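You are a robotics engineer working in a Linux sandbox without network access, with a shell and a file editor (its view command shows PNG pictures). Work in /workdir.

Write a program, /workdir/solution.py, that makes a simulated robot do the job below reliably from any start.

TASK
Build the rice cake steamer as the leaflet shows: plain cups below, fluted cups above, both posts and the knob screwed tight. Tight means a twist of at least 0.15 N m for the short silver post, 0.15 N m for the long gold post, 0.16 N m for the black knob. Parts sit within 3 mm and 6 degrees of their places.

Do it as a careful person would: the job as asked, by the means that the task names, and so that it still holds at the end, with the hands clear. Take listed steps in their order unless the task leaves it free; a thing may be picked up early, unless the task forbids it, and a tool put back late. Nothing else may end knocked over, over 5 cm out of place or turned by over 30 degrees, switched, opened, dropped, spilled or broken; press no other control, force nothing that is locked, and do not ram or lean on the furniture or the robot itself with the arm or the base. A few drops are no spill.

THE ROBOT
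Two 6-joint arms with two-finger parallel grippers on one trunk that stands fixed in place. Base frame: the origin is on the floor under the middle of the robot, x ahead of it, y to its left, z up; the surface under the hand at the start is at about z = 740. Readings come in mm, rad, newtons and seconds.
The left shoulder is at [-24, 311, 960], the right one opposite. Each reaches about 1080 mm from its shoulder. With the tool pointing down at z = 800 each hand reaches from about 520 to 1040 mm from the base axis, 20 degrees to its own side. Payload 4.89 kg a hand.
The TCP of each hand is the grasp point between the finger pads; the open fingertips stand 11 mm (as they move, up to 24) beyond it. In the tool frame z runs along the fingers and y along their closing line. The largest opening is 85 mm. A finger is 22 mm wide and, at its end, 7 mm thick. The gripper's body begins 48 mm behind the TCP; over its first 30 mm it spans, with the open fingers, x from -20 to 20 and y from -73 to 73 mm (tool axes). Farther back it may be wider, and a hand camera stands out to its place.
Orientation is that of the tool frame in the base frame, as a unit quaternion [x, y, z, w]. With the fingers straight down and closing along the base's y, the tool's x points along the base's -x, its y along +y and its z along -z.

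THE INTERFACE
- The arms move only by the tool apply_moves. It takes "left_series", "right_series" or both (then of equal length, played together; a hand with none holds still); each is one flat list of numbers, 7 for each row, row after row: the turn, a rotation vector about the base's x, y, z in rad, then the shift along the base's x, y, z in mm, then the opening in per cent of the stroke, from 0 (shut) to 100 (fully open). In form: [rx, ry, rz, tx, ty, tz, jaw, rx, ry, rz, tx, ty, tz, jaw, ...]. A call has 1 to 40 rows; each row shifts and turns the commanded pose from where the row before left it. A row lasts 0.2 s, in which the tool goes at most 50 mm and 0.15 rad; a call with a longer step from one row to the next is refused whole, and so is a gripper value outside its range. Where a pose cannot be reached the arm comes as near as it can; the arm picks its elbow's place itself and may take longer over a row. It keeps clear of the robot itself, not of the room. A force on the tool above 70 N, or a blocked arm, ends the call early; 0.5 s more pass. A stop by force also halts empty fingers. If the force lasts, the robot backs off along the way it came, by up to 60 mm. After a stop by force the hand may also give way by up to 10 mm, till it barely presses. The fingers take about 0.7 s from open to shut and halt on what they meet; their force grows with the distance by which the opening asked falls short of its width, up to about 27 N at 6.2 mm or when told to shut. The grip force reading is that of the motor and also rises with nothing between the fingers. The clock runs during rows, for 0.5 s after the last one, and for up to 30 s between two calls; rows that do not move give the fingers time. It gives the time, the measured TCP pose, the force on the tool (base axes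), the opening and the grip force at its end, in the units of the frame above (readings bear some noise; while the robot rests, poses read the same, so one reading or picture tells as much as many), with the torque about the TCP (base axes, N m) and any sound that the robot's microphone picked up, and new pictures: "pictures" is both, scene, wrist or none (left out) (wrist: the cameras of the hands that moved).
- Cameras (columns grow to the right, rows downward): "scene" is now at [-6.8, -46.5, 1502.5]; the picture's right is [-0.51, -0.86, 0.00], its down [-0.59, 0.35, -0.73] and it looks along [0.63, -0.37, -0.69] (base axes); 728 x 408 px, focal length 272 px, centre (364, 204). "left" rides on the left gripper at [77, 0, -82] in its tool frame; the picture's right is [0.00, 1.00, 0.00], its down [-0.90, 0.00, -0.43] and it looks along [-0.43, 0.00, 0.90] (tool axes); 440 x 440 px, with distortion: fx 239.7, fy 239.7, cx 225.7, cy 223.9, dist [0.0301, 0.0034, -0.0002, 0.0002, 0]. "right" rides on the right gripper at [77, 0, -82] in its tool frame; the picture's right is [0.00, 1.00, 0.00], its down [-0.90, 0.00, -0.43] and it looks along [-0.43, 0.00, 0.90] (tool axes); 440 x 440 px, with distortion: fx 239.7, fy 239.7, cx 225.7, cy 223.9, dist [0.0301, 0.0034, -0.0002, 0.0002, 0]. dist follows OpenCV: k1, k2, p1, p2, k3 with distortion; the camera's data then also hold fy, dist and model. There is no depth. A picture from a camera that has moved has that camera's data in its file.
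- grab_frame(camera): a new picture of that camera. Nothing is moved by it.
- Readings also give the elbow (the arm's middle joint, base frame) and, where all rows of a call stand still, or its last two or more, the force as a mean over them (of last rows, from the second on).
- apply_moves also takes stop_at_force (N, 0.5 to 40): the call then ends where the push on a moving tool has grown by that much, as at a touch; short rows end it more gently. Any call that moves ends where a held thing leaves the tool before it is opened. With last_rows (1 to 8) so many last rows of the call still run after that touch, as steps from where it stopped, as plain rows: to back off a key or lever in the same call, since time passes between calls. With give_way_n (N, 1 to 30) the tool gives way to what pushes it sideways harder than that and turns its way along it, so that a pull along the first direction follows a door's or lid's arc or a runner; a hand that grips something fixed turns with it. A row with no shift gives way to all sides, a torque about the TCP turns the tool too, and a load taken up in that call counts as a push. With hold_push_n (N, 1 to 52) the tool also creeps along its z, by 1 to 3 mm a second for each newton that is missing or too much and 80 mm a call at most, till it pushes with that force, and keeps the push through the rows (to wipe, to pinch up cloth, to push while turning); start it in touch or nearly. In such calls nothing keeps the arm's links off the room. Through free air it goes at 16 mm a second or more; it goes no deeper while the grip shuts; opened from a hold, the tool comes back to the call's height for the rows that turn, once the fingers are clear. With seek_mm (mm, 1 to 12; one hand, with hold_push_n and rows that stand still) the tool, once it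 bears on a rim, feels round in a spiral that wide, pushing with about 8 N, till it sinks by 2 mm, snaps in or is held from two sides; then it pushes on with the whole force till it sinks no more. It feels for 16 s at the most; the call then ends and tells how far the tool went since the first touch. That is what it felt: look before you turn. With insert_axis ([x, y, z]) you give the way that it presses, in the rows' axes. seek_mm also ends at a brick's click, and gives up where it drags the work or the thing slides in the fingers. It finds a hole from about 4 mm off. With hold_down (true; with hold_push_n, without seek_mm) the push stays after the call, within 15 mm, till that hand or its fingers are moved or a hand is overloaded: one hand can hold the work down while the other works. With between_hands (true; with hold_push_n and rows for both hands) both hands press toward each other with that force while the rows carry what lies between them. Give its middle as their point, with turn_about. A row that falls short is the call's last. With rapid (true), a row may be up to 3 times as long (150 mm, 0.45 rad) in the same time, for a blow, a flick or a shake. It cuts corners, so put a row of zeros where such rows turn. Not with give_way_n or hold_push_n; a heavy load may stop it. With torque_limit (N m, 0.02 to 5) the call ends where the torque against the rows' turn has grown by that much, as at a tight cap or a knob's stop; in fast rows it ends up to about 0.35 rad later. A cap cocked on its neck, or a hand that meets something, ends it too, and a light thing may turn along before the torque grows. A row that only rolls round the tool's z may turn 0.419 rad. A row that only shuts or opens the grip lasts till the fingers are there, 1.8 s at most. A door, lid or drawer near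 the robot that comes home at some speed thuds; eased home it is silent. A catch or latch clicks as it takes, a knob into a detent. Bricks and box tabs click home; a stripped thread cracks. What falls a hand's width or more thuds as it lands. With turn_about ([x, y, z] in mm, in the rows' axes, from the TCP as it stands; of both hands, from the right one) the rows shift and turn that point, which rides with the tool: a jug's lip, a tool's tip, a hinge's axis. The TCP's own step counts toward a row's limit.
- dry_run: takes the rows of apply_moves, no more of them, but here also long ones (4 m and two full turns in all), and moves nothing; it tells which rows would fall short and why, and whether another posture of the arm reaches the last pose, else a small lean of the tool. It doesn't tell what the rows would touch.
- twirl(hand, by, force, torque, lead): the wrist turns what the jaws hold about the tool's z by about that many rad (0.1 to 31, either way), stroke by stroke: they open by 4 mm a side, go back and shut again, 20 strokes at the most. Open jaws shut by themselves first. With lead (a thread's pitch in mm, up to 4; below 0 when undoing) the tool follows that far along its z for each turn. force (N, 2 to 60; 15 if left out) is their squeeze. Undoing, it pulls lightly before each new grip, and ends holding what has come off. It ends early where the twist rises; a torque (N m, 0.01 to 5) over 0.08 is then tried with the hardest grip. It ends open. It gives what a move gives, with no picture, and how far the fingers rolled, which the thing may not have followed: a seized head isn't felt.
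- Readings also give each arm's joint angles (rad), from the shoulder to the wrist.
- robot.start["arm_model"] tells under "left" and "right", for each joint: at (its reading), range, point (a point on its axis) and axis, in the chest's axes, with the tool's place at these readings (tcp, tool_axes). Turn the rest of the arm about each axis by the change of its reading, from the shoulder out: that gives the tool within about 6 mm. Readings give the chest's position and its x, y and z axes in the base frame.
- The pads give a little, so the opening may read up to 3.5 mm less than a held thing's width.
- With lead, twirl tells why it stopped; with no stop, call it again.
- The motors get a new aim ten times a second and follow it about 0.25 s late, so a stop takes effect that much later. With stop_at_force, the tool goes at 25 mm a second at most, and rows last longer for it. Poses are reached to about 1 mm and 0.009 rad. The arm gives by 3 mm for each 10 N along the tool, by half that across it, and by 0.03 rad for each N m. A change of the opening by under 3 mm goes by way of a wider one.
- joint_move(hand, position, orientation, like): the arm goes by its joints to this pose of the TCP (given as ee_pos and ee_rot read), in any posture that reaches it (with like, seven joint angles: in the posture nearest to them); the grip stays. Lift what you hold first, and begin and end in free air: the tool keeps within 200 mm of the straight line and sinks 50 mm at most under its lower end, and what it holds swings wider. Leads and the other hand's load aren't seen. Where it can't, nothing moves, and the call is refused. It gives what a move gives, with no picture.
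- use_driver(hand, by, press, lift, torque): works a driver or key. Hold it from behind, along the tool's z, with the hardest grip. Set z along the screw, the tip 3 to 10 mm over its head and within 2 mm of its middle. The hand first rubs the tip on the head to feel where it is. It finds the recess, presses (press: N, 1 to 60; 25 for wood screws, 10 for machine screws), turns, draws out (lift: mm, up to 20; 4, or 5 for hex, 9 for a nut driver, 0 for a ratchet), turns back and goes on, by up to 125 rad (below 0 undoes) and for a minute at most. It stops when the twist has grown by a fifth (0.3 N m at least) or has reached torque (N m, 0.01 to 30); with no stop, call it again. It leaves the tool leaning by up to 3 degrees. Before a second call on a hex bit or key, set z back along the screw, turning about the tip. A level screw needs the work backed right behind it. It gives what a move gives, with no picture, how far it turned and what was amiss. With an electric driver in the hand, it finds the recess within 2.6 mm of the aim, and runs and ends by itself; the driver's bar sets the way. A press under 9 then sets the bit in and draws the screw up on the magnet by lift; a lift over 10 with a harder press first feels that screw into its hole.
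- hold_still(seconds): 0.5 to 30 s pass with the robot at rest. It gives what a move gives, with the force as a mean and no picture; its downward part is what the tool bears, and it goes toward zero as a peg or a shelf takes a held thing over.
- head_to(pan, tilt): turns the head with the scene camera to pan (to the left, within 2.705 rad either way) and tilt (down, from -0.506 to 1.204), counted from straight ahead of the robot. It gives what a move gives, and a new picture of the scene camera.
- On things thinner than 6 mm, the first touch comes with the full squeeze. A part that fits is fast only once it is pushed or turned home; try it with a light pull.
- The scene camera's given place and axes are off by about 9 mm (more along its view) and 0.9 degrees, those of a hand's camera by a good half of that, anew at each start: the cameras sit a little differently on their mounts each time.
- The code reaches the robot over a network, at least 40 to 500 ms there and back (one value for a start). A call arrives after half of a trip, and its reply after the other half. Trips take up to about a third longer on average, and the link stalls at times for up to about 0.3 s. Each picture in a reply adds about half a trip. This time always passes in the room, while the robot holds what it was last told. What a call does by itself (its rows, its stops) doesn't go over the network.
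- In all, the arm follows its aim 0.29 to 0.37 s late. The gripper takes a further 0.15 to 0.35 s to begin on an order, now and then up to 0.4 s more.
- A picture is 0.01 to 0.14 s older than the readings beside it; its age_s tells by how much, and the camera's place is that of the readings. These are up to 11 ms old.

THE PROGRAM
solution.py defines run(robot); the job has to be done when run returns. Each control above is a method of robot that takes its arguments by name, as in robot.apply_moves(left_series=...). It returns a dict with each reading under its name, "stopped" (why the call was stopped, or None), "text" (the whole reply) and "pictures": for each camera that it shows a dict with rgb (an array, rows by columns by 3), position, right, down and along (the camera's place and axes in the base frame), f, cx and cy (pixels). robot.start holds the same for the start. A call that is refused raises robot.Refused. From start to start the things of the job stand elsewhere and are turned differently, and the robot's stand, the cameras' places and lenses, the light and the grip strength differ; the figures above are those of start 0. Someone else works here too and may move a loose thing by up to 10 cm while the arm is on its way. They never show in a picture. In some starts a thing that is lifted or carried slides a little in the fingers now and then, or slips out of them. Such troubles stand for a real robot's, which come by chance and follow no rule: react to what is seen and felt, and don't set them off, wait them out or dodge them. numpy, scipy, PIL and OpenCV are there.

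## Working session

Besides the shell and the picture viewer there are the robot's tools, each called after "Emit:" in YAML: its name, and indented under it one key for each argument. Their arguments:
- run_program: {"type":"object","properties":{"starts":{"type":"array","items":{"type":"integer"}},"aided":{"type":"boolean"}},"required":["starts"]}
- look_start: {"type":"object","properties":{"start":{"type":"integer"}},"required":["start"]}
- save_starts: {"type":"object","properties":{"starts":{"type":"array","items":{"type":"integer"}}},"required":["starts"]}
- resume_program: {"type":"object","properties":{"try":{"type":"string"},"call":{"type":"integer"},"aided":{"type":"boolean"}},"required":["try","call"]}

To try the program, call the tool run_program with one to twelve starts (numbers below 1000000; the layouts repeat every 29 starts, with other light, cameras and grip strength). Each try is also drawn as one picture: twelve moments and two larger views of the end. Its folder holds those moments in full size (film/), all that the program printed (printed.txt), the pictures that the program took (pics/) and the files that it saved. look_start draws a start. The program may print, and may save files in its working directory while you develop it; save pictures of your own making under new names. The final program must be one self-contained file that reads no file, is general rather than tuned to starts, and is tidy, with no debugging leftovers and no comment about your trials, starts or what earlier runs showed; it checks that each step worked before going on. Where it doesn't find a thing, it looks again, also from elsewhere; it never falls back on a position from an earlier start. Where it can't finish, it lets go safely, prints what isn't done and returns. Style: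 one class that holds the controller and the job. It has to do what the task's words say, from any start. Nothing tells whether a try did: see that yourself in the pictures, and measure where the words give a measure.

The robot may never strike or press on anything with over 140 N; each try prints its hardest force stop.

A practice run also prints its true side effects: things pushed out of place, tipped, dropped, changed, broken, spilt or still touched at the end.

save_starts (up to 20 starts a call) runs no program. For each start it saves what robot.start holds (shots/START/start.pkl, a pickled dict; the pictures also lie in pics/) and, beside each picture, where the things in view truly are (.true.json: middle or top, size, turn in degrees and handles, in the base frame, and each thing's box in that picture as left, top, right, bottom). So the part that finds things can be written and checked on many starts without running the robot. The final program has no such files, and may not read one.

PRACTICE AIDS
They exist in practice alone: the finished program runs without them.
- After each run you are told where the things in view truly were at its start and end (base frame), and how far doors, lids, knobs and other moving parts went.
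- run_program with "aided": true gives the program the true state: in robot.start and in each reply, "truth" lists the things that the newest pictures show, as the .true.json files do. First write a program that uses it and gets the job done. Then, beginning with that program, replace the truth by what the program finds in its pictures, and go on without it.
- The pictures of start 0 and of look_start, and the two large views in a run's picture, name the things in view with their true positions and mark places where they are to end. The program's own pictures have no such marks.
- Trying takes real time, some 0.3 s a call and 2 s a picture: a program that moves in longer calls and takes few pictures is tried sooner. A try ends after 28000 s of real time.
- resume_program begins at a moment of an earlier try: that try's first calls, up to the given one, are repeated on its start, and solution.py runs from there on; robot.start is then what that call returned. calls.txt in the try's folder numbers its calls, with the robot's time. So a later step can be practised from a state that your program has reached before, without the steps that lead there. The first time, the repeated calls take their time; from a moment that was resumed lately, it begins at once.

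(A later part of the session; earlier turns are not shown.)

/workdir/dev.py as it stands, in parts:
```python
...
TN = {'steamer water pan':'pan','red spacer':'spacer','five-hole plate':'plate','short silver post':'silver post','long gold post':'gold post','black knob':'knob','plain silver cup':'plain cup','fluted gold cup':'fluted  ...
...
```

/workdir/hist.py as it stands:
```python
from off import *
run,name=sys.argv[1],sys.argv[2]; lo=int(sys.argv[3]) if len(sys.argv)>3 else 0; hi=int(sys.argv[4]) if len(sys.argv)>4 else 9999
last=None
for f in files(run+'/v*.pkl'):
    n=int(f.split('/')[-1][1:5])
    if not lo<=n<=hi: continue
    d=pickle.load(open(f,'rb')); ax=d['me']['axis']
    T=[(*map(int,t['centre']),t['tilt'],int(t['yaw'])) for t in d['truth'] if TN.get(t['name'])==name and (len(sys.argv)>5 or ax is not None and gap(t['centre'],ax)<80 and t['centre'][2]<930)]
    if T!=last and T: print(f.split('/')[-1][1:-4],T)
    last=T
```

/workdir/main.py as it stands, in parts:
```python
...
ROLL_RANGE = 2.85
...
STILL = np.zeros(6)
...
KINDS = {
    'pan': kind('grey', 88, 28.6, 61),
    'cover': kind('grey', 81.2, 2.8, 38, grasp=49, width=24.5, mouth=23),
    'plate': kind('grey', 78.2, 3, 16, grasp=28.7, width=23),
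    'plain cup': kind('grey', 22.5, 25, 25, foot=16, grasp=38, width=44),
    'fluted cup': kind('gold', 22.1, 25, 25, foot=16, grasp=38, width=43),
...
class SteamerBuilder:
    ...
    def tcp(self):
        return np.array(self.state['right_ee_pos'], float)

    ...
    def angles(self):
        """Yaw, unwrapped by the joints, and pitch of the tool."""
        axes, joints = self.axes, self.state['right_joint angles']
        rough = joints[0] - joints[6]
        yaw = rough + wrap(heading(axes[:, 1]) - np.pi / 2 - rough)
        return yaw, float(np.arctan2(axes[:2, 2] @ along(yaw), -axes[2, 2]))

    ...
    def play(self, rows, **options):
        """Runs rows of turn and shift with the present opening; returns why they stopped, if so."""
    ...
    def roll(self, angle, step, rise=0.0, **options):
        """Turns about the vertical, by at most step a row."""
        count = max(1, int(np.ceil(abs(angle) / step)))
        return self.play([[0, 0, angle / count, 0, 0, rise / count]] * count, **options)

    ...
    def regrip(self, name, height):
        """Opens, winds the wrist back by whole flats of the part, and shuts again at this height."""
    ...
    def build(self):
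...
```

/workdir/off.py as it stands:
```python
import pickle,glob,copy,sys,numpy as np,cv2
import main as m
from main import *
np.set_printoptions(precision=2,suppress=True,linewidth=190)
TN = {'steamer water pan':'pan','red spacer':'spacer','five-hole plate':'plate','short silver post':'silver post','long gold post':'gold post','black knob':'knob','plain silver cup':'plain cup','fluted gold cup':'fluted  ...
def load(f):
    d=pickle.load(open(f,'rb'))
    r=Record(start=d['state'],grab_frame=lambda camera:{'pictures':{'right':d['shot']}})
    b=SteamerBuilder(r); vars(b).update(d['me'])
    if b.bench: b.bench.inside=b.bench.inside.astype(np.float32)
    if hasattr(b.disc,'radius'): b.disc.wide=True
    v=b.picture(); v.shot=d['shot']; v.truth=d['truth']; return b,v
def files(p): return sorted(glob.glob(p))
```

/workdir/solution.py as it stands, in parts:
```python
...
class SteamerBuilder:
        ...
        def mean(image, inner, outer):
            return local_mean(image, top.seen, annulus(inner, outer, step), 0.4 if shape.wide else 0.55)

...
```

```bash
cd /workdir && for s in 3 1 4 10; do echo == $s; for n in 'silver post' 'gold post' cover knob; do echo "-- $n"; python3 hist.py runs/018_start$s "$n" | cut -c1-100 | awk '{k=$NF; if(k!=p) print; p=k}'; done; done; python3 hist.py runs/018_start3 plate 205 235 all; grep -E '^ *#(21[0-9]|22[0-9]) ' runs/018_start3/log.txt | cut -c1-220
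```

```text
== 3
-- silver post
0113_pick [(786, -454, 819, 0, -86)]
0172_place_cup [(786, -454, 819, 0, -85)]
0214_find_stack [(787, -451, 819, 0, -84)]
0282_pick [(787, -452, 819, 0, -88)]
0353_find_stack [(788, -453, 819, 0, -87)]
0427_withdraw [(788, -450, 819, 0, -94)]
-- gold post
0282_pick [(787, -452, 874, 0, -101)]
0427_withdraw [(788, -450, 874, 0, -111)]
-- cover
0368_pick [(788, -454, 879, 0, 127)]
0427_withdraw [(788, -451, 879, 0, 115)]
-- knob
== 1
-- silver post
0115_pick [(766, -488, 819, 0, -43)]
0142_pick [(767, -487, 819, 0, -42)]
0188_place_cup [(768, -486, 819, 0, -43)]
0267_pick [(773, -487, 819, 0, -48)]
0410_withdraw [(775, -485, 819, 0, -50)]
-- gold post
0267_pick [(773, -487, 874, 0, -33)]
0307_place_cup [(773, -486, 874, 0, -34)]
0338_find_stack [(773, -486, 874, 0, -33)]
0410_withdraw [(775, -485, 874, 0, -37)]
-- cover
0354_pick [(773, -486, 879, 0, 137)]
0410_withdraw [(775, -486, 879, 0, 131)]
-- knob
0410_withdraw [(775, -485, 910, 0, -74)]
== 4
-- silver post
0095_pick [(771, -497, 819, 0, 71)]
0136_place_cup [(771, -499, 819, 0, 72)]
0167_find_stack [(770, -500, 819, 0, 71)]
0243_pick [(771, -502, 819, 0, 68)]
0386_withdraw [(772, -503, 819, 0, 61)]
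-- gold post
0250_find_stack [(771, -502, 874, 0, -46)]
0270_pick [(771, -502, 874, 0, -47)]
0288_pick [(771, -502, 874, 0, -46)]
0386_withdraw [(772, -503, 874, 0, -61)]
-- cover
0328_pick [(771, -503, 879, 0, 140)]
0386_withdraw [(772, -503, 879, 0, 123)]
-- knob
0386_withdraw [(772, -503, 910, 0, -163)]
== 10
-- silver post
0107_pick [(807, -457, 819, 0, -89)]
0134_pick [(804, -455, 819, 0, -88)]
0149_place_cup [(806, -456, 819, 0, -89)]
0252_pick [(808, -455, 819, 0, -92)]
0266_pick [(807, -454, 819, 0, -91)]
0301_pick [(808, -454, 819, 0, -92)]
0326_place_cup [(807, -454, 819, 0, -91)]
0416_withdraw [(807, -454, 819, 0, -99)]
-- gold post
-- cover
0359_pick [(808, -455, 879, 0, 139)]
0416_withdraw [(808, -455, 879, 0, 127)]
-- knob
0207_find_stack [(933, -346, 748, 0, -135), (787, -451, 780, 0, 58)]
0214_find_stack [(933, -346, 748, 0, -135), (787, -452, 780, 0, 58)]
0223_find_stack [(792, -450, 939, 13, -135), (787, -452, 780, 0, 58)]
0231_pick [(787, -452, 830, 0, -165), (787, -452, 780, 0, 58)]
  #210 t=486.4 shift<lower rows=10 {'stop_at_force': 3} p=[807.0, -500.1, 802.7] F=[-0.6, 0.5, 0.7] Tz=0.01 w=44.8 g=27.3 q7=0.897 
  #211 t=488.1 grip<let_go rows=1  p=[807.0, -500.1, 802.7] F=[0.2, -1.2, -0.5] Tz=-0.01 w=53.5 g=0.0 q7=0.897 
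  #212 t=489.7 shift<let_go rows=3  p=[806.9, -498.8, 825.6] F=[0.0, 0.9, 0.3] Tz=-0.01 w=53.5 g=0.1 q7=0.899 
  #213 t=493.1 move<travel rows=12  p=[826.3, -474.1, 939.1] F=[0.8, 0.6, -0.9] Tz=0.04 w=53.5 g=0.1 q7=0.314 
  #215 t=497.4 move<travel rows=9  p=[935.0, -342.7, 857.8] F=[0.8, 0.8, 0.2] Tz=-0.01 w=85.4 g=0.0 q7=0.485 
  #217 t=500.2 move<pick rows=4  p=[935.1, -343.1, 786.1] F=[0.0, 0.5, 0.4] Tz=-0.02 w=38.8 g=0.1 q7=0.496 
  #218 t=502.5 shift<pick rows=6 {'stop_at_force': 5} p=[935.0, -345.5, 769.9] F=[0.4, 0.0, -0.6] Tz=-0.01 w=38.8 g=0.1 q7=0.492 
  #220 t=505.0 grip<pick rows=1  p=[934.9, -345.6, 769.9] F=[0.4, -0.1, 0.3] Tz=-0.01 w=22.9 g=26.9 q7=0.492 
  #221 t=506.7 shift<pick rows=3  p=[933.5, -345.0, 781.8] F=[-0.2, 0.8, -0.6] Tz=-0.01 w=22.9 g=28.0 q7=0.494 
  #222 t=510.2 move<travel rows=12  p=[788.4, -448.3, 960.9] F=[0.4, 0.5, -0.2] Tz=0.0 w=22.9 g=27.7 q7=0.353 
  #224 t=514.0 move<hold_over rows=9  p=[788.2, -451.6, 886.5] F=[0.1, 0.8, -1.4] Tz=0.02 w=22.9 g=28.0 q7=0.682 
  #225 t=516.0 shift<lower rows=22 {'stop_at_force': 3} p=[789.1, -451.8, 880.9] F=[1.1, -0.8, 0.1] Tz=-0.01 w=22.9 g=27.8 q7=0.682 ["stopped in row 5 (right hand): the force on the tool changed by as much as was asked; 
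  #226 t=518.1 put_on_rod<persist rows=5 {'hold_push_n': 6} p=[789.1, -451.9, 880.1] F=[-0.7, 0.9, 5.8] Tz=-0.02 w=22.1 g=27.6 q7=0.682 
  #227 t=524.3 put_on_rod<persist rows=3 {'hold_push_n': 7, 'seek_mm': 3} p=[787.2, -452.2, 851.4] F=[-1.2, 0.2, 1.2] Tz=-0.02 w=22.1 g=28.0 q7=0.682 ['the right tool went since the first touch: [-2.5, -0.3, -29.0]', 'st
  #228 t=526.0 grip<let_go rows=1  p=[787.2, -452.2, 851.4] F=[-0.5, 0.0, -0.4] Tz=-0.05 w=31.7 g=0.0 q7=0.682 
  #229 t=527.9 shift<let_go rows=4  p=[785.6, -453.3, 886.2] F=[0.3, 0.3, -0.5] Tz=0.01 w=31.7 g=0.0 q7=0.681 
```

```bash
cd /workdir && grep -E '^ *#(6[6-9]|[7-9][0-9]|10[0-9]|11[01]) ' runs/018_start3/log.txt | cut -c1-210 | sed "s/'hold_push_n'/hp/; s/'torque_limit'/tl/; s/'hold_down': True/hd/"; echo;  grep -E '^ *#(36[0-9]|37[0-9]|38[0-4]) ' runs/018_start4/log.txt | cut -c1-210 | sed "s/'hold_push_n'/hp/; s/'torque_limit'/tl/; s/'hold_down': True/hd/"
```

```text
  #67 t=159.4 move<hold_over rows=7  p=[784.0, -452.8, 837.7] F=[-0.1, 0.3, -0.2] Tz=0.01 w=22.1 g=27.8 q7=0.318 
  #68 t=161.4 shift<lower rows=11 {'stop_at_force': 3} p=[784.5, -453.0, 833.2] F=[1.4, 0.2, -0.9] Tz=-0.01 w=22.1 g=28.2 q7=0.316 ["stopped in row 6 (right hand): the force on the tool changed by as much as wa
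  #69 t=163.5 put_on_rod<persist rows=5 {hp: 6} p=[784.2, -452.7, 825.1] F=[-1.9, 1.7, 8.6] Tz=-0.03 w=22.1 g=28.3 q7=0.316 
  #70 t=166.4 roll<roll rows=9 {hp: 5, tl: 0.14} p=[785.0, -453.4, 824.8] F=[2.1, -1.1, 3.1] Tz=0.0 w=22.1 g=27.9 q7=2.852 
  #71 t=168.5 grip<regrip rows=1  p=[785.0, -453.4, 824.8] F=[0.6, -0.1, -0.7] Tz=0.01 w=32.0 g=0.1 q7=2.852 
  #72 t=172.2 roll<roll rows=13  p=[784.7, -453.6, 821.7] F=[0.2, -0.2, 0.1] Tz=0.0 w=32.0 g=0.0 q7=-2.379 
  #73 t=174.1 grip<regrip rows=1  p=[784.7, -453.6, 821.8] F=[-0.6, -0.7, -1.1] Tz=0.03 w=21.7 g=28.4 q7=-2.386 
  #74 t=178.8 roll<roll rows=18 {hp: 5, tl: 0.14} p=[784.9, -453.4, 821.0] F=[-1.7, 0.3, 5.9] Tz=0.03 w=21.7 g=27.8 q7=2.854 
  #75 t=180.9 grip<regrip rows=1  p=[784.9, -453.4, 821.0] F=[-0.2, 1.1, 1.0] Tz=-0.03 w=31.4 g=0.2 q7=2.854 
  #76 t=184.6 roll<roll rows=13  p=[785.4, -454.1, 822.1] F=[0.8, -0.2, -0.4] Tz=-0.04 w=31.4 g=0.1 q7=-2.382 
  #77 t=186.5 grip<regrip rows=1  p=[785.4, -454.1, 821.8] F=[0.4, -0.8, 0.5] Tz=0.02 w=21.9 g=27.8 q7=-2.381 
  #78 t=191.1 roll<roll rows=18 {hp: 5, tl: 0.14} p=[786.3, -454.2, 821.1] F=[1.2, -1.3, 4.0] Tz=0.01 w=21.9 g=27.9 q7=2.845 
  #79 t=192.8 grip<regrip rows=1  p=[784.7, -453.4, 818.5] F=[0.8, -0.9, 0.6] Tz=0.02 w=32.0 g=0.0 q7=2.847 
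  #80 t=196.5 roll<roll rows=13  p=[785.5, -454.1, 820.9] F=[0.3, -0.7, 0.3] Tz=-0.03 w=32.0 g=0.0 q7=-2.393 
  #81 t=198.2 grip<regrip rows=1  p=[785.4, -454.1, 820.6] F=[0.3, 0.3, 0.7] Tz=0.0 w=22.2 g=27.7 q7=-2.391 
  #82 t=202.9 roll<roll rows=18 {hp: 5, tl: 0.14} p=[785.5, -454.2, 819.8] F=[-1.7, 0.3, 3.7] Tz=0.0 w=22.2 g=27.8 q7=2.85 
  #83 t=205.0 grip<regrip rows=1  p=[785.5, -454.2, 819.9] F=[-0.4, -0.7, -0.5] Tz=0.01 w=32.0 g=0.1 q7=2.85 
  #84 t=208.6 roll<roll rows=13  p=[785.5, -453.4, 820.1] F=[0.2, 0.0, 0.4] Tz=0.05 w=32.0 g=0.0 q7=-2.389 
  #85 t=210.2 grip<regrip rows=1  p=[785.5, -453.6, 820.2] F=[0.1, -0.3, 0.2] Tz=0.03 w=21.8 g=27.3 q7=-2.388 
  #86 t=214.9 roll<roll rows=18 {hp: 5, tl: 0.14} p=[785.8, -453.3, 819.2] F=[-0.5, -0.1, 4.6] Tz=0.02 w=21.8 g=28.0 q7=2.85 
  #87 t=217.7 grip<regrip rows=1  p=[785.8, -453.3, 819.3] F=[-0.3, -0.3, -0.1] Tz=-0.01 w=31.5 g=0.1 q7=2.852 
  #88 t=221.4 roll<roll rows=13  p=[785.5, -454.2, 819.2] F=[-0.5, 0.1, 0.3] Tz=0.0 w=31.5 g=0.0 q7=-2.386 
  #89 t=223.2 grip<regrip rows=1  p=[785.5, -454.2, 819.3] F=[0.7, 0.2, 1.0] Tz=0.01 w=21.6 g=27.7 q7=-2.384 
  #90 t=225.2 roll<roll rows=5 {hp: 5, tl: 0.14} p=[785.4, -454.3, 819.1] F=[-1.1, -0.5, 4.0] Tz=0.0 w=21.6 g=27.7 q7=-1.134 
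  #91 t=226.5 roll<roll rows=1 {hp: 9.0, hd} p=[785.4, -454.3, 819.1] F=[-2.6, 1.1, 7.9] Tz=0.05 w=21.6 g=28.0 q7=-1.014 
  #92 t=227.8 roll<roll rows=1 {hp: 9.0, hd} p=[785.4, -454.3, 819.1] F=[-1.7, -0.7, 8.1] Tz=0.07 w=21.6 g=27.5 q7=-0.895 
  #93 t=229.0 roll<roll rows=1 {hp: 9.0, hd} p=[785.4, -454.3, 819.0] F=[-3.0, 0.9, 10.1] Tz=0.07 w=21.6 g=27.3 q7=-0.773 
  #94 t=230.5 roll<roll rows=1 {hp: 9.0, hd} p=[785.4, -454.2, 819.0] F=[-1.9, 0.1, 7.9] Tz=0.15 w=21.6 g=27.6 q7=-0.653 
  #95 t=231.8 roll<roll rows=1 {hp: 9.25, hd} p=[785.4, -454.2, 819.0] F=[-4.3, -0.2, 9.8] Tz=0.14 w=21.6 g=27.2 q7=-0.607 
  #96 t=233.0 roll<roll rows=1 {hp: 9.5, hd} p=[785.5, -454.2, 819.0] F=[-3.2, 1.0, 9.6] Tz=0.2 w=21.6 g=27.7 q7=-0.555 
  #97 t=234.3 roll<roll rows=1 {hp: 9.75, hd} p=[786.0, -454.2, 818.8] F=[-2.6, 0.3, 10.0] Tz=0.18 w=21.6 g=28.2 q7=-0.51 
  #98 t=235.6 roll<roll rows=1 {hp: 10.0, hd} p=[786.5, -454.0, 818.9] F=[-2.3, 0.8, 9.5] Tz=0.2 w=21.6 g=27.4 q7=-0.454 
  #99 t=236.9 roll<roll rows=1 {hp: 10.25, hd} p=[786.7, -454.0, 818.6] F=[-2.2, 0.0, 10.0] Tz=0.14 w=22.0 g=28.2 q7=-0.407 
  #100 t=238.2 roll<roll rows=1 {hp: 10.5, hd} p=[786.7, -454.1, 818.5] F=[0.4, -1.0, 7.7] Tz=0.14 w=22.0 g=27.5 q7=-0.353 
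  #101 t=239.5 roll<roll rows=1 {hp: 10.75, hd} p=[786.8, -454.1, 818.1] F=[0.3, -0.6, 9.3] Tz=0.1 w=22.0 g=27.5 q7=-0.302 
  #102 t=240.8 roll<roll rows=1 {hp: 10.75, hd} p=[786.8, -454.0, 817.4] F=[-0.6, -1.4, 9.4] Tz=0.11 w=22.0 g=27.4 q7=-0.255 
  #103 t=242.0 roll<roll rows=1 {hp: 10.75, hd} p=[786.9, -454.0, 817.1] F=[-0.9, -0.1, 8.6] Tz=0.12 w=21.7 g=28.5 q7=-0.206 
  #104 t=243.3 roll<roll rows=1 {hp: 10.75, hd} p=[787.1, -454.1, 816.8] F=[-0.2, -1.1, 9.0] Tz=0.1 w=21.7 g=27.6 q7=-0.15 
  #105 t=244.5 roll<roll rows=1 {hp: 10.75, hd} p=[787.1, -454.1, 816.5] F=[-0.9, -0.3, 9.4] Tz=0.08 w=21.7 g=28.0 q7=-0.101 
  #106 t=245.7 roll<roll rows=1 {hp: 10.75, hd} p=[787.2, -454.2, 816.1] F=[-0.7, -1.0, 10.9] Tz=0.12 w=21.7 g=27.9 q7=-0.052 
  #107 t=247.1 roll<roll rows=1 {hp: 10.75, hd} p=[787.2, -454.2, 815.8] F=[-1.2, 0.3, 11.4] Tz=0.05 w=21.7 g=28.1 q7=-0.005 
  #108 t=248.5 roll<roll rows=1 {hp: 10.75, hd} p=[787.1, -454.4, 815.4] F=[-0.9, -0.6, 9.4] Tz=0.18 w=21.7 g=28.0 q7=0.113 
  #109 t=249.8 roll<roll rows=1 {hp: 11.0, hd} p=[787.2, -454.5, 815.3] F=[0.1, -0.6, 9.8] Tz=0.27 w=21.7 g=27.7 q7=0.164 
  #110 t=251.4 grip<let_go rows=1  p=[786.3, -453.9, 809.0] F=[0.2, 0.9, -1.2] Tz=0.0 w=30.3 g=0.0 q7=0.168 
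  #111 t=253.6 shift<let_go rows=6  p=[787.3, -453.7, 881.9] F=[0.1, -0.9, -0.5] Tz=-0.03 w=30.3 g=0.0 q7=0.168 

  #360 t=862.4 roll<roll rows=14  p=[772.1, -503.3, 927.7] F=[0.5, -0.4, 0.5] Tz=-0.02 w=41.3 g=0.0 q7=-2.646 
  #361 t=864.2 grip<regrip rows=1  p=[771.9, -503.4, 927.7] F=[-0.5, -0.4, -1.4] Tz=-0.02 w=30.4 g=39.2 q7=-2.642 
  #362 t=869.0 roll<roll rows=19 {hp: 5, tl: 0.14} p=[771.9, -503.3, 926.8] F=[-0.2, 0.3, 4.1] Tz=0.03 w=30.4 g=38.9 q7=2.85 
  #363 t=871.1 grip<regrip rows=1  p=[771.9, -503.3, 926.8] F=[0.5, 0.1, 0.3] Tz=-0.02 w=41.6 g=0.0 q7=2.85 
  #364 t=874.9 roll<roll rows=14  p=[771.6, -503.3, 925.4] F=[-0.1, -1.0, -0.4] Tz=-0.03 w=41.6 g=0.0 q7=-2.651 
  #365 t=877.1 grip<regrip rows=1  p=[771.7, -503.2, 925.6] F=[-0.3, -0.1, 0.2] Tz=0.01 w=31.6 g=38.5 q7=-2.649 
  #366 t=879.3 roll<roll rows=6 {hp: 5, tl: 0.14} p=[771.8, -503.3, 925.3] F=[-0.3, -1.2, 3.5] Tz=0.01 w=31.6 g=38.8 q7=-0.927 
  #367 t=880.5 roll<roll rows=1 {hp: 9.0, hd} p=[771.8, -503.3, 925.3] F=[-0.3, -0.6, 8.1] Tz=0.03 w=31.6 g=38.7 q7=-0.81 
  #368 t=881.7 roll<roll rows=1 {hp: 9.0, hd} p=[771.8, -503.3, 925.3] F=[-1.6, -0.3, 8.1] Tz=0.05 w=31.6 g=38.8 q7=-0.684 
  #369 t=883.1 roll<roll rows=1 {hp: 9.0, hd} p=[771.8, -503.3, 925.2] F=[-1.3, -1.0, 8.1] Tz=0.05 w=31.6 g=38.8 q7=-0.569 
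  #370 t=884.2 roll<roll rows=1 {hp: 9.0, hd} p=[771.8, -503.3, 925.2] F=[-1.9, -0.1, 7.5] Tz=0.1 w=31.6 g=38.4 q7=-0.449 
  #371 t=885.5 roll<roll rows=1 {hp: 9.0, hd} p=[771.8, -503.3, 925.2] F=[-1.2, -0.9, 6.7] Tz=0.14 w=31.6 g=38.8 q7=-0.4 
  #372 t=886.8 roll<roll rows=1 {hp: 9.25, hd} p=[771.8, -503.3, 925.2] F=[-2.1, 0.0, 7.7] Tz=0.14 w=31.6 g=38.5 q7=-0.353 
  #373 t=887.9 roll<roll rows=1 {hp: 9.5, hd} p=[771.9, -503.3, 925.2] F=[-2.7, -0.3, 9.8] Tz=0.13 w=31.6 g=39.0 q7=-0.3 
  #374 t=889.1 roll<roll rows=1 {hp: 9.75, hd} p=[771.9, -503.3, 925.2] F=[-2.4, 0.0, 10.2] Tz=0.13 w=31.6 g=38.6 q7=-0.253 
  #375 t=890.3 roll<roll rows=1 {hp: 10.0, hd} p=[771.9, -503.3, 925.2] F=[-1.9, -0.3, 9.3] Tz=0.11 w=31.6 g=39.8 q7=-0.202 
  #376 t=891.6 roll<roll rows=1 {hp: 10.0, hd} p=[771.9, -503.3, 925.2] F=[-2.0, -1.0, 8.6] Tz=0.16 w=31.6 g=38.5 q7=-0.152 
  #377 t=892.8 roll<roll rows=1 {hp: 10.25, hd} p=[771.9, -503.3, 925.2] F=[-1.8, -0.5, 10.2] Tz=0.15 w=31.6 g=38.3 q7=-0.101 
  #378 t=894.1 roll<roll rows=1 {hp: 10.5, hd} p=[772.0, -503.3, 925.2] F=[-3.1, -0.8, 12.0] Tz=0.18 w=31.6 g=38.7 q7=-0.051 
  #379 t=895.3 roll<roll rows=1 {hp: 10.75, hd} p=[772.0, -503.3, 925.2] F=[-2.4, 0.3, 11.8] Tz=0.2 w=31.6 g=38.5 q7=-0.003 
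  #380 t=896.5 roll<roll rows=1 {hp: 11.0, hd} p=[772.0, -503.3, 925.2] F=[-2.5, 0.4, 11.8] Tz=0.16 w=31.6 g=39.2 q7=0.051 
  #381 t=897.7 roll<roll rows=1 {hp: 11.25, hd} p=[772.0, -503.3, 925.2] F=[-2.6, 0.1, 11.0] Tz=0.18 w=31.6 g=39.4 q7=0.094 
  #382 t=898.9 roll<roll rows=1 {hp: 11.5, hd} p=[772.0, -503.2, 925.2] F=[-3.5, 0.5, 11.6] Tz=0.2 w=31.6 g=38.4 q7=0.148 
  #383 t=900.2 roll<roll rows=1 {hp: 11.75, hd} p=[772.1, -503.1, 925.2] F=[-1.0, -1.0, 11.3] Tz=0.25 w=31.6 g=39.0 q7=0.197 
  #384 t=901.8 grip<let_go rows=1  p=[772.0, -503.2, 919.1] F=[0.2, -0.6, -0.1] Tz=0.0 w=40.3 g=0.1 q7=0.202 
```

```bash
cd /workdir && grep -E '^ *#(7[6-9]|8[0-9]|9[01]) ' runs/018_start4/log.txt | cut -c1-150; sed -n 80,84p runs/018_start4/calls.txt | cut -c1-200; python3 -c "
import pickle
d=pickle.load(open('runs/018_start4/v0095_pick.pkl','rb'))
print([t for t in d['truth'] if 'post' in t['name']][0])"
cat > exp2.py <<'E'
import numpy as np
def run(robot):
    def row(a=0.0, jaw=0, n=1, **k):
        return robot.apply_moves(right_series=[0,0,a,0,0,0,jaw]*n, **k)
    def yaws():
        T = robot.grab_frame(camera='right').get('truth', [])
        return {t['name'][:7]: t['yaw'] for t in T if t['name'] in ('steamer water pan','short silver post') }
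    P = dict(hold_push_n=9, hold_down=True)
    print(yaws())
    for a in [-0.12, -0.12] + [-0.05]*14 + [0.05]*14:
        s = row(a, **P); tz = [s['right_wrist_torque'][2]]
        for _ in range(5):
            s = row(0, **P); tz.append(s['right_wrist_torque'][2])
        print(a, 'q7 %.3f' % s['right_joint angles'][6], [int(round(100*t)) for t in tz], '%.3f' % np.mean(tz), s['right_ee_pos'][2], s['right_width'], list(yaws().values()))
E
cp exp2.py solution.py
```

```text
  #76 t=192.6 grip<regrip rows=1  p=[770.2, -497.3, 820.1] F=[0.7, 0.6, -0.8] Tz=0.0 w=31.3 g=0.0 q7=2.855 
  #77 t=196.2 roll<roll rows=13  p=[770.6, -497.5, 820.3] F=[0.2, -0.2, -0.4] Tz=0.03 w=31.3 g=0.0 q7=-2.388 
  #78 t=197.8 grip<regrip rows=1  p=[770.6, -497.6, 820.2] F=[0.3, 0.5, 0.4] Tz=0.01 w=21.8 g=39.1 q7=-2.384 
  #79 t=202.5 roll<roll rows=18 {'hold_push_n': 5, 'torque_limit': 0.14} p=[770.7, -497.1, 819.4] F=[-0.9, 0.2, 6.3] Tz=-0.01 w=21.8 g=39.2 q7=2.852 
  #80 t=204.5 grip<regrip rows=1  p=[770.7, -497.1, 819.4] F=[0.5, 0.6, 0.3] Tz=0.02 w=31.7 g=0.1 q7=2.852 
  #81 t=208.1 roll<roll rows=13  p=[770.8, -497.5, 819.2] F=[-1.6, 0.2, 0.3] Tz=-0.01 w=31.7 g=0.1 q7=-2.391 
  #82 t=209.7 grip<regrip rows=1  p=[770.9, -497.5, 819.4] F=[-0.8, -0.2, 0.4] Tz=-0.03 w=21.6 g=38.7 q7=-2.388 
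  #83 t=211.7 roll<roll rows=5 {'hold_push_n': 5, 'torque_limit': 0.14} p=[770.5, -497.5, 819.2] F=[-2.8, -0.2, 6.3] Tz=0.0 w=21.6 g=38.9 q7=-1.187 
  #84 t=212.8 roll<roll rows=1 {'hold_push_n': 9.0, 'hold_down': True} p=[770.4, -497.5, 819.2] F=[-3.5, 0.3, 8.3] Tz=0.02 w=21.6 g=39.0 q7=-1.07 
  #85 t=214.0 roll<roll rows=1 {'hold_push_n': 9.0, 'hold_down': True} p=[770.4, -497.5, 819.1] F=[-3.1, 0.7, 9.1] Tz=0.04 w=21.6 g=38.4 q7=-0.946 
  #86 t=215.3 roll<roll rows=1 {'hold_push_n': 9.0, 'hold_down': True} p=[770.4, -497.4, 819.1] F=[-2.6, 0.3, 9.7] Tz=0.03 w=21.6 g=38.4 q7=-0.831 
  #87 t=216.6 roll<roll rows=1 {'hold_push_n': 9.0, 'hold_down': True} p=[770.4, -497.4, 819.1] F=[-3.4, 0.3, 10.4] Tz=0.11 w=21.6 g=39.0 q7=-0.71 
  #88 t=217.8 roll<roll rows=1 {'hold_push_n': 9.0, 'hold_down': True} p=[770.5, -497.3, 819.0] F=[-1.8, -0.2, 9.1] Tz=0.16 w=21.6 g=38.4 q7=-0.665 
  #89 t=219.0 roll<roll rows=1 {'hold_push_n': 9.25, 'hold_down': True} p=[770.7, -497.2, 818.9] F=[-2.3, -0.2, 9.4] Tz=0.15 w=21.6 g=39.1 q7=-0.611 
  #90 t=220.3 roll<roll rows=1 {'hold_push_n': 9.5, 'hold_down': True} p=[771.1, -497.2, 818.6] F=[-2.0, 0.8, 9.7] Tz=0.14 w=21.6 g=38.7 q7=-0.562 
  #91 t=221.5 roll<roll rows=1 {'hold_push_n': 9.75, 'hold_down': True} p=[771.3, -497.1, 818.6] F=[-2.1, 0.6, 9.9] Tz=0.24 w=21.6 g=38.8 q7=-0.51 
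80 204.5 s apply_moves
81 208.1 s apply_moves
82 209.7 s apply_moves
83 211.7 s apply_moves
84 212.8 s apply_moves
{'name': 'short silver post', 'centre': [771.0, -497.0, 819.0], 'size': [22.0, 22.0, 63.0], 'yaw': 71.0, 'tilt': 0, 'foot_top_z': [788.0, 851.0]}
```

Emit:
resume_program:
  try: "018_start4"
  call: 84
  aided: true

```text
start 4: the program ran to its end; ended at 441 s after 211 calls; force stops 0; side effects: st low post is still touched; picture: runs/019_start4/film.png
truly, at the start (base frame, mm): steamer water pan middle [770.0, -497.0, 770.0], turned -134.0 degrees; red spacer middle [922.0, -260.0, 752.0], turned -63.0 degrees; five-hole plate middle [1053.0, -313.0, 748.0], turned 132.0 degrees; plain silver cup middle [615.0, -388.0, 753.0], turned 84.0 degrees; plain silver cup middle [512.0, -422.0, 753.0], turned -7.0 degrees; plain silver cup middle [741.0, -263.0, 753.0], turned 161.0 degrees; plain silver cup middle [436.0, -506.0, 753.0], turned -164.0 degrees; plain silver cup middle [391.0, -570.0, 753.0], turned -160.0 degrees; five-hole plate middle [854.0, -105.0, 748.0], turned 146.0 degrees; fluted gold cup middle [708.0, -345.0, 753.0], turned -153.0 degrees; fluted gold cup middle [595.0, -468.0, 753.0], turned 138.0 degrees; fluted gold cup middle [315.0, -630.0, 753.0], turned -101.0 degrees; fluted gold cup middle [509.0, -539.0, 753.0], turned -38.0 degrees; fluted gold cup middle [409.0, -671.0, 753.0], turned -71.0 degrees; cone drip cover middle [614.0, -640.0, 759.0], turned 140.0 degrees; short silver post middle [953.0, -366.0, 771.0], turned 137.0 degrees
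truly, at the end (base frame, mm): steamer water pan middle [771.0, -497.0, 770.0], turned -135.0 degrees; red spacer middle [771.0, -498.0, 760.0], turned -63.0 degrees; five-hole plate middle [1053.0, -313.0, 748.0], turned 132.0 degrees; plain silver cup middle [615.0, -388.0, 753.0], turned 84.0 degrees; plain silver cup middle [512.0, -422.0, 753.0], turned -7.0 degrees; plain silver cup middle [741.0, -263.0, 753.0], turned 161.0 degrees; five-hole plate middle [854.0, -105.0, 748.0], turned 146.0 degrees; fluted gold cup middle [708.0, -345.0, 753.0], turned -153.0 degrees; fluted gold cup middle [595.0, -468.0, 753.0], turned 138.0 degrees; fluted gold cup middle [315.0, -630.0, 753.0], turned -101.0 degrees; fluted gold cup middle [509.0, -539.0, 753.0], turned -38.0 degrees; fluted gold cup middle [409.0, -671.0, 753.0], turned -71.0 degrees; cone drip cover middle [614.0, -640.0, 759.0], turned 140.0 degrees; short silver post middle [771.0, -497.0, 819.0], turned 99.0 degrees; long gold post middle [901.0, -376.0, 776.0], turned -32.0 degrees; black knob middle [789.0, -327.0, 752.0], turned -122.0 degrees
{'steamer': -135.0, 'short s': 99.0}
-0.12 q7 -0.948 [5, 2, 3, -1, -1, -2] 0.010 851.0 5.6 [-135.0, 99.0]
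-0.12 q7 -0.824 [3, 0, -1, -1, -2, -2] -0.005 850.9 5.6 [-135.0, 99.0]
-0.05 q7 -0.775 [2, 1, 1, 0, -1, 0] 0.005 850.8 5.6 [-135.0, 99.0]
-0.05 q7 -0.726 [4, 2, 0, 0, 2, 2] 0.017 850.8 4.8 [-135.0, 99.0]
-0.05 q7 -0.677 [-1, 5, 3, 4, 2, 0] 0.022 850.7 5.7 [-135.0, 99.0]
-0.05 q7 -0.625 [7, 5, 3, 2, 2, 4] 0.038 850.6 5.7 [-135.0, 99.0]
-0.05 q7 -0.579 [8, 3, 2, 3, 2, 2] 0.033 850.7 5.7 [-135.0, 99.0]
-0.05 q7 -0.524 [8, 5, 4, 3, 1, 3] 0.040 850.6 5.7 [-135.0, 99.0]
-0.05 q7 -0.480 [5, 5, 3, 0, 3, -2] 0.023 850.6 5.7 [-135.0, 99.0]
-0.05 q7 -0.429 [1, 3, 2, -1, 1, -5] 0.002 850.5 5.7 [-135.0, 99.0]
-0.05 q7 -0.370 [4, 1, 0, -2, 0, 2] 0.008 850.5 5.7 [-135.0, 99.0]
-0.05 q7 -0.328 [4, -1, -1, -1, -3, 0] -0.003 850.4 5.7 [-135.0, 99.0]
-0.05 q7 -0.276 [3, 1, 3, 0, -1, -2] 0.007 850.4 5.7 [-135.0, 99.0]
-0.05 q7 -0.225 [4, 1, 2, 1, 2, 3] 0.022 850.3 5.4 [-135.0, 99.0]
-0.05 q7 -0.175 [2, -1, 1, -2, -2, 1] -0.002 850.3 5.4 [-135.0, 99.0]
-0.05 q7 -0.127 [7, 2, 3, 3, -4, 2] 0.022 850.2 5.6 [-135.0, 99.0]
0.05 q7 -0.175 [-3, -1, -1, -1, 2, -2] -0.010 850.2 5.3 [-135.0, 99.0]
0.05 q7 -0.227 [-5, -3, -6, -3, -4, -2] -0.038 850.1 5.5 [-135.0, 99.0]
0.05 q7 -0.274 [-3, -5, -3, -5, -3, -5] -0.040 850.1 5.5 [-135.0, 99.0]
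0.05 q7 -0.326 [-5, -5, -7, -6, -3, -1] -0.045 850.0 5.5 [-135.0, 99.0]
0.05 q7 -0.370 [-10, -5, -4, -3, 0, -2] -0.040 850.0 5.5 [-135.0, 99.0]
0.05 q7 -0.424 [-4, -1, 0, 1, -4, -2] -0.017 849.9 5.5 [-135.0, 99.0]
0.05 q7 -0.478 [-7, -5, -2, -1, 3, 1] -0.018 849.9 5.5 [-135.0, 99.0]
0.05 q7 -0.525 [-5, 2, 2, 2, 2, 2] 0.008 849.8 5.5 [-135.0, 99.0]
0.05 q7 -0.574 [-2, 1, -2, 2, -1, 5] 0.005 849.7 5.5 [-135.0, 99.0]
0.05 q7 -0.625 [3, 3, 3, 1, 1, 4] 0.025 849.7 5.5 [-135.0, 99.0]
0.05 q7 -0.677 [-6, -3, 0, 2, 0, 0] -0.012 849.6 5.5 [-135.0, 99.0]
0.05 q7 -0.726 [-5, -5, 0, 0, -5, 1] -0.023 849.6 5.5 [-135.0, 99.0]
0.05 q7 -0.773 [1, -1, -5, -1, -3, -1] -0.017 849.5 5.8 [-135.0, 99.0]
0.05 q7 -0.822 [-6, -4, -4, -6, -4, -4] -0.047 849.5 5.8 [-135.0, 99.0]
```

```bash
cd /workdir; ls runs/019_start4 | head; sed -n '55,90p' runs/019_start4/calls.txt | tr '\n' ';'; echo; sed -n '55,90p' runs/018_start4/calls.txt | tr '\n' ';'; echo; head -5 runs/019_start4/printed.txt; grep -E '^ *#(5[89]|6[0-9]|7[0-5]) ' runs/018_start4/log.txt | cut -c1-150
```

```text
calls.txt
film
film.png
pics
printed.txt
solution.py
55 130.2 s apply_moves;56 130.4 s grab_frame;57 132.5 s apply_moves;58 134.1 s apply_moves;59 138.3 s apply_moves;60 138.6 s grab_frame;61 141.6 s apply_moves;62 144.5 s apply_moves;63 147.3 s apply_moves;64 149.1 s apply_moves;65 152.7 s apply_moves;66 154.5 s apply_moves;67 159.1 s apply_moves;68 161.1 s apply_moves;69 164.7 s apply_moves;70 166.5 s apply_moves;71 171.1 s apply_moves;72 172.5 s apply_moves;73 176.1 s apply_moves;74 177.9 s apply_moves;75 182.5 s apply_moves;76 184.5 s apply_moves;77 188.2 s apply_moves;78 190.0 s apply_moves;79 194.6 s apply_moves;80 196.6 s apply_moves;81 200.2 s apply_moves;82 201.8 s apply_moves;83 203.8 s apply_moves;84 205.0 s apply_moves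;85 205.3 s grab_frame;86 206.7 s apply_moves;87 207.9 s apply_moves;88 209.1 s apply_moves;89 210.3 s apply_moves;90 211.5 s apply_moves;
55 137.8 s apply_moves;56 138.2 s grab_frame;57 140.2 s apply_moves;58 141.7 s apply_moves;59 145.9 s apply_moves;60 146.4 s grab_frame;61 149.4 s apply_moves;62 152.2 s apply_moves;63 154.9 s apply_moves;64 156.9 s apply_moves;65 160.8 s apply_moves;66 162.3 s apply_moves;67 166.9 s apply_moves;68 168.9 s apply_moves;69 172.6 s apply_moves;70 174.1 s apply_moves;71 178.8 s apply_moves;72 180.8 s apply_moves;73 184.4 s apply_moves;74 186.0 s apply_moves;75 190.6 s apply_moves;76 192.6 s apply_moves;77 196.2 s apply_moves;78 197.8 s apply_moves;79 202.5 s apply_moves;80 204.5 s apply_moves;81 208.1 s apply_moves;82 209.7 s apply_moves;83 211.7 s apply_moves;84 212.8 s apply_moves;85 214.0 s apply_moves;86 215.3 s apply_moves;87 216.6 s apply_moves;88 217.8 s apply_moves;89 219.0 s apply_moves;90 220.3 s apply_moves;
{'steamer': -135.0, 'short s': 99.0}
-0.12 q7 -0.948 [5, 2, 3, -1, -1, -2] 0.010 851.0 5.6 [-135.0, 99.0]
-0.12 q7 -0.824 [3, 0, -1, -1, -2, -2] -0.005 850.9 5.6 [-135.0, 99.0]
-0.05 q7 -0.775 [2, 1, 1, 0, -1, 0] 0.005 850.8 5.6 [-135.0, 99.0]
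-0.05 q7 -0.726 [4, 2, 0, 0, 2, 2] 0.017 850.8 4.8 [-135.0, 99.0]
  #58 t=141.7 shift<pick rows=3  p=[952.8, -365.4, 783.6] F=[-0.3, 0.5, -0.5] Tz=0.01 w=21.2 g=38.4 q7=-0.513 
  #59 t=145.9 move<travel rows=16  p=[808.5, -521.4, 938.3] F=[-0.1, -0.3, -0.4] Tz=-0.02 w=21.2 g=38.9 q7=0.253 
  #61 t=149.4 move<hold_over rows=7  p=[770.7, -496.3, 837.2] F=[0.5, -0.2, -1.2] Tz=0.02 w=21.2 g=38.6 q7=0.278 
  #62 t=152.2 shift<lower rows=11 {'stop_at_force': 3} p=[770.6, -497.6, 823.9] F=[-0.1, 1.3, 0.1] Tz=0.0 w=21.2 g=38.8 q7=0.278 ["stopped in row 9 (r
  #63 t=154.9 roll<roll rows=9 {'hold_push_n': 5, 'torque_limit': 0.14} p=[770.7, -497.5, 823.5] F=[-0.2, -0.3, 3.7] Tz=-0.01 w=21.2 g=38.6 q7=2.852 
  #64 t=156.9 grip<regrip rows=1  p=[770.8, -497.5, 823.5] F=[0.6, 0.5, -0.2] Tz=0.0 w=31.4 g=0.1 q7=2.85 
  #65 t=160.8 roll<roll rows=13  p=[770.5, -497.0, 821.9] F=[-0.9, 0.2, 0.3] Tz=0.0 w=31.4 g=0.0 q7=-2.384 
  #66 t=162.3 grip<regrip rows=1  p=[770.5, -497.0, 822.1] F=[1.6, 0.5, 0.5] Tz=-0.02 w=21.6 g=38.8 q7=-2.384 
  #67 t=166.9 roll<roll rows=18 {'hold_push_n': 5, 'torque_limit': 0.14} p=[770.5, -497.2, 821.4] F=[-0.5, 1.4, 4.3] Tz=0.01 w=21.6 g=38.9 q7=2.85 
  #68 t=168.9 grip<regrip rows=1  p=[770.5, -497.2, 821.4] F=[-0.4, 0.7, 0.9] Tz=0.0 w=31.4 g=0.1 q7=2.85 
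  #69 t=172.6 roll<roll rows=13  p=[770.8, -497.3, 821.7] F=[0.0, 0.2, 0.2] Tz=-0.02 w=31.4 g=0.0 q7=-2.391 
  #70 t=174.1 grip<regrip rows=1  p=[770.8, -497.3, 821.8] F=[0.3, -0.1, 0.4] Tz=-0.02 w=21.8 g=39.1 q7=-2.388 
  #71 t=178.8 roll<roll rows=18 {'hold_push_n': 5, 'torque_limit': 0.14} p=[770.9, -497.3, 820.9] F=[-1.1, 0.2, 6.0] Tz=0.01 w=21.8 g=39.2 q7=2.848 
  #72 t=180.8 grip<regrip rows=1  p=[770.8, -497.2, 820.9] F=[0.1, 0.3, 0.3] Tz=-0.02 w=31.6 g=0.1 q7=2.848 
  #73 t=184.4 roll<roll rows=13  p=[770.4, -497.1, 820.9] F=[0.6, 0.0, 0.0] Tz=0.02 w=31.6 g=0.0 q7=-2.393 
  #74 t=186.0 grip<regrip rows=1  p=[770.5, -497.1, 821.0] F=[-0.7, 0.3, 0.3] Tz=0.02 w=21.5 g=38.9 q7=-2.389 
  #75 t=190.6 roll<roll rows=18 {'hold_push_n': 5, 'torque_limit': 0.14} p=[770.3, -497.3, 820.1] F=[-0.4, -0.2, 4.6] Tz=0.04 w=21.5 g=39.2 q7=2.855 
```

View /workdir/runs/019_start4/film.png

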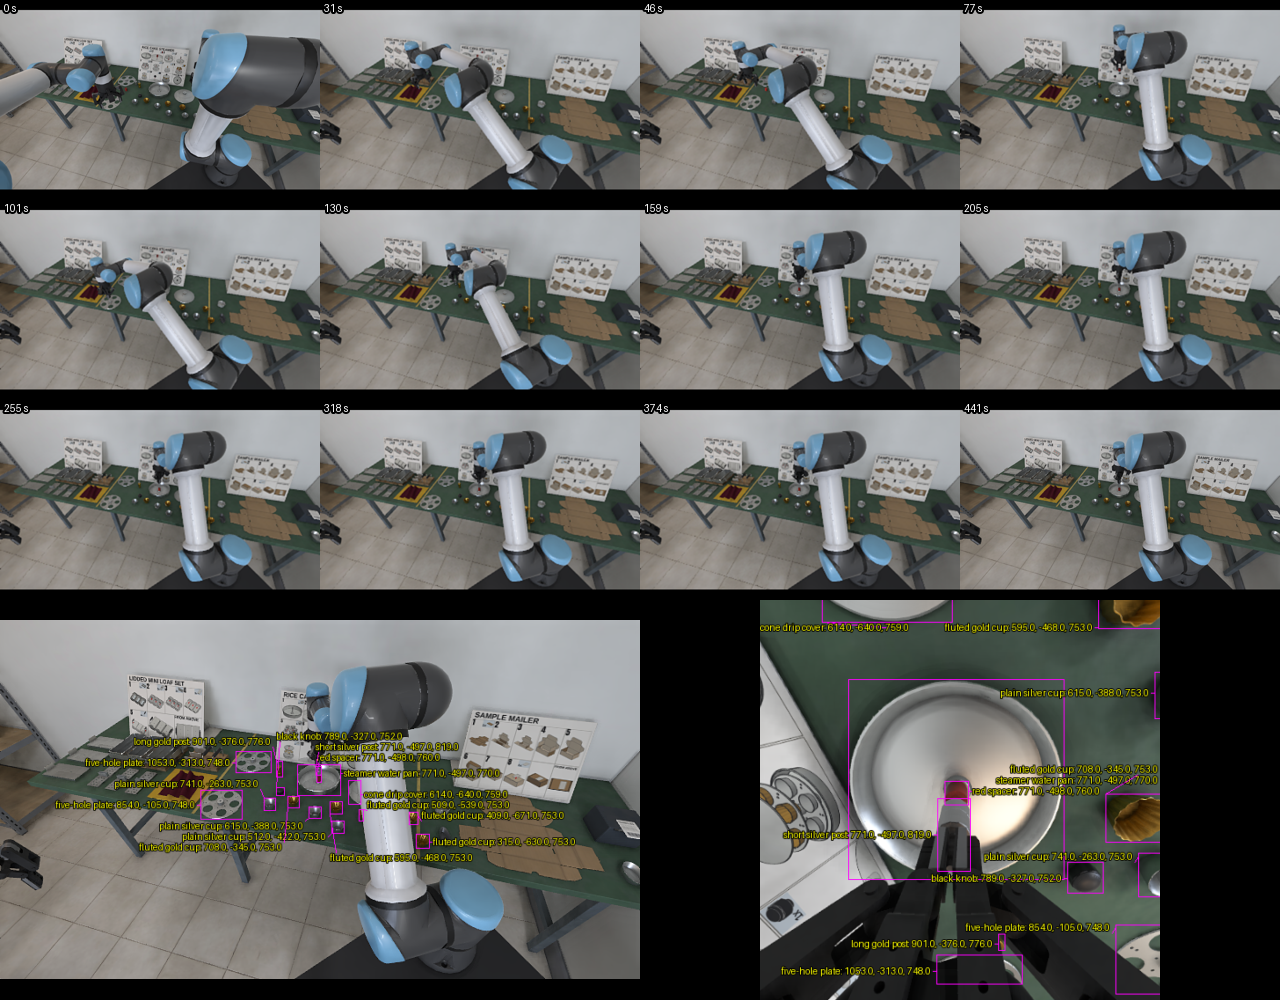

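```bash
cd /workdir && cat > exp2.py <<'E'

class Exp(Dev):
    def tighten(s, name, seat):
        s.tw, s.turned = [], 0.0
        run = 2 * np.pi * KINDS[name].thread; turned = 0
        while turned < run - 0.5:
            wrist, before = s.state['right_joint angles'][6], s.angles[0]
            if wrist > ROLL_RANGE - 0.2:
                s.regrip(name, seat + max(0, run - turned) / (2 * np.pi)); continue
            s.roll(-min(ROLL_RANGE - wrist, run - 0.4 - turned), 0.3, hold_push_n=5, torque_limit=0.14)
            turned += before - s.angles[0]
        def yaws():
            T = s.robot.grab_frame(camera='right').get('truth', [])
            return [t['yaw'] for n in ('pan', name) for t in T if TN.get(t['name']) == n]
        P = dict(hold_push_n=9, hold_down=True)
        print(yaws())
        for a in [-0.1, -0.1, -0.1] + [-0.05] * 11 + [0.05] * 14:
            before = s.angles[0]; s.roll(a, 0.12, **P); turned += before - s.angles[0]; tz = [s.state['right_wrist_torque'][2]]
            for _ in range(4):
                s.play([STILL], **P); tz.append(s.state['right_wrist_torque'][2])
            print('%.2f' % turned, [int(round(100 * t)) for t in tz], '%.3f' % np.mean(tz), s.tcp[2], s.state['right_width'], yaws())
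        raise LookupError('end')
def run(robot):
    d = Exp(robot)
    try: d.build()
    except Exception: print(traceback.format_exc()[-900:])
E
cat main.py dev.py exp2.py > solution.py
```

```text
(no output)
```

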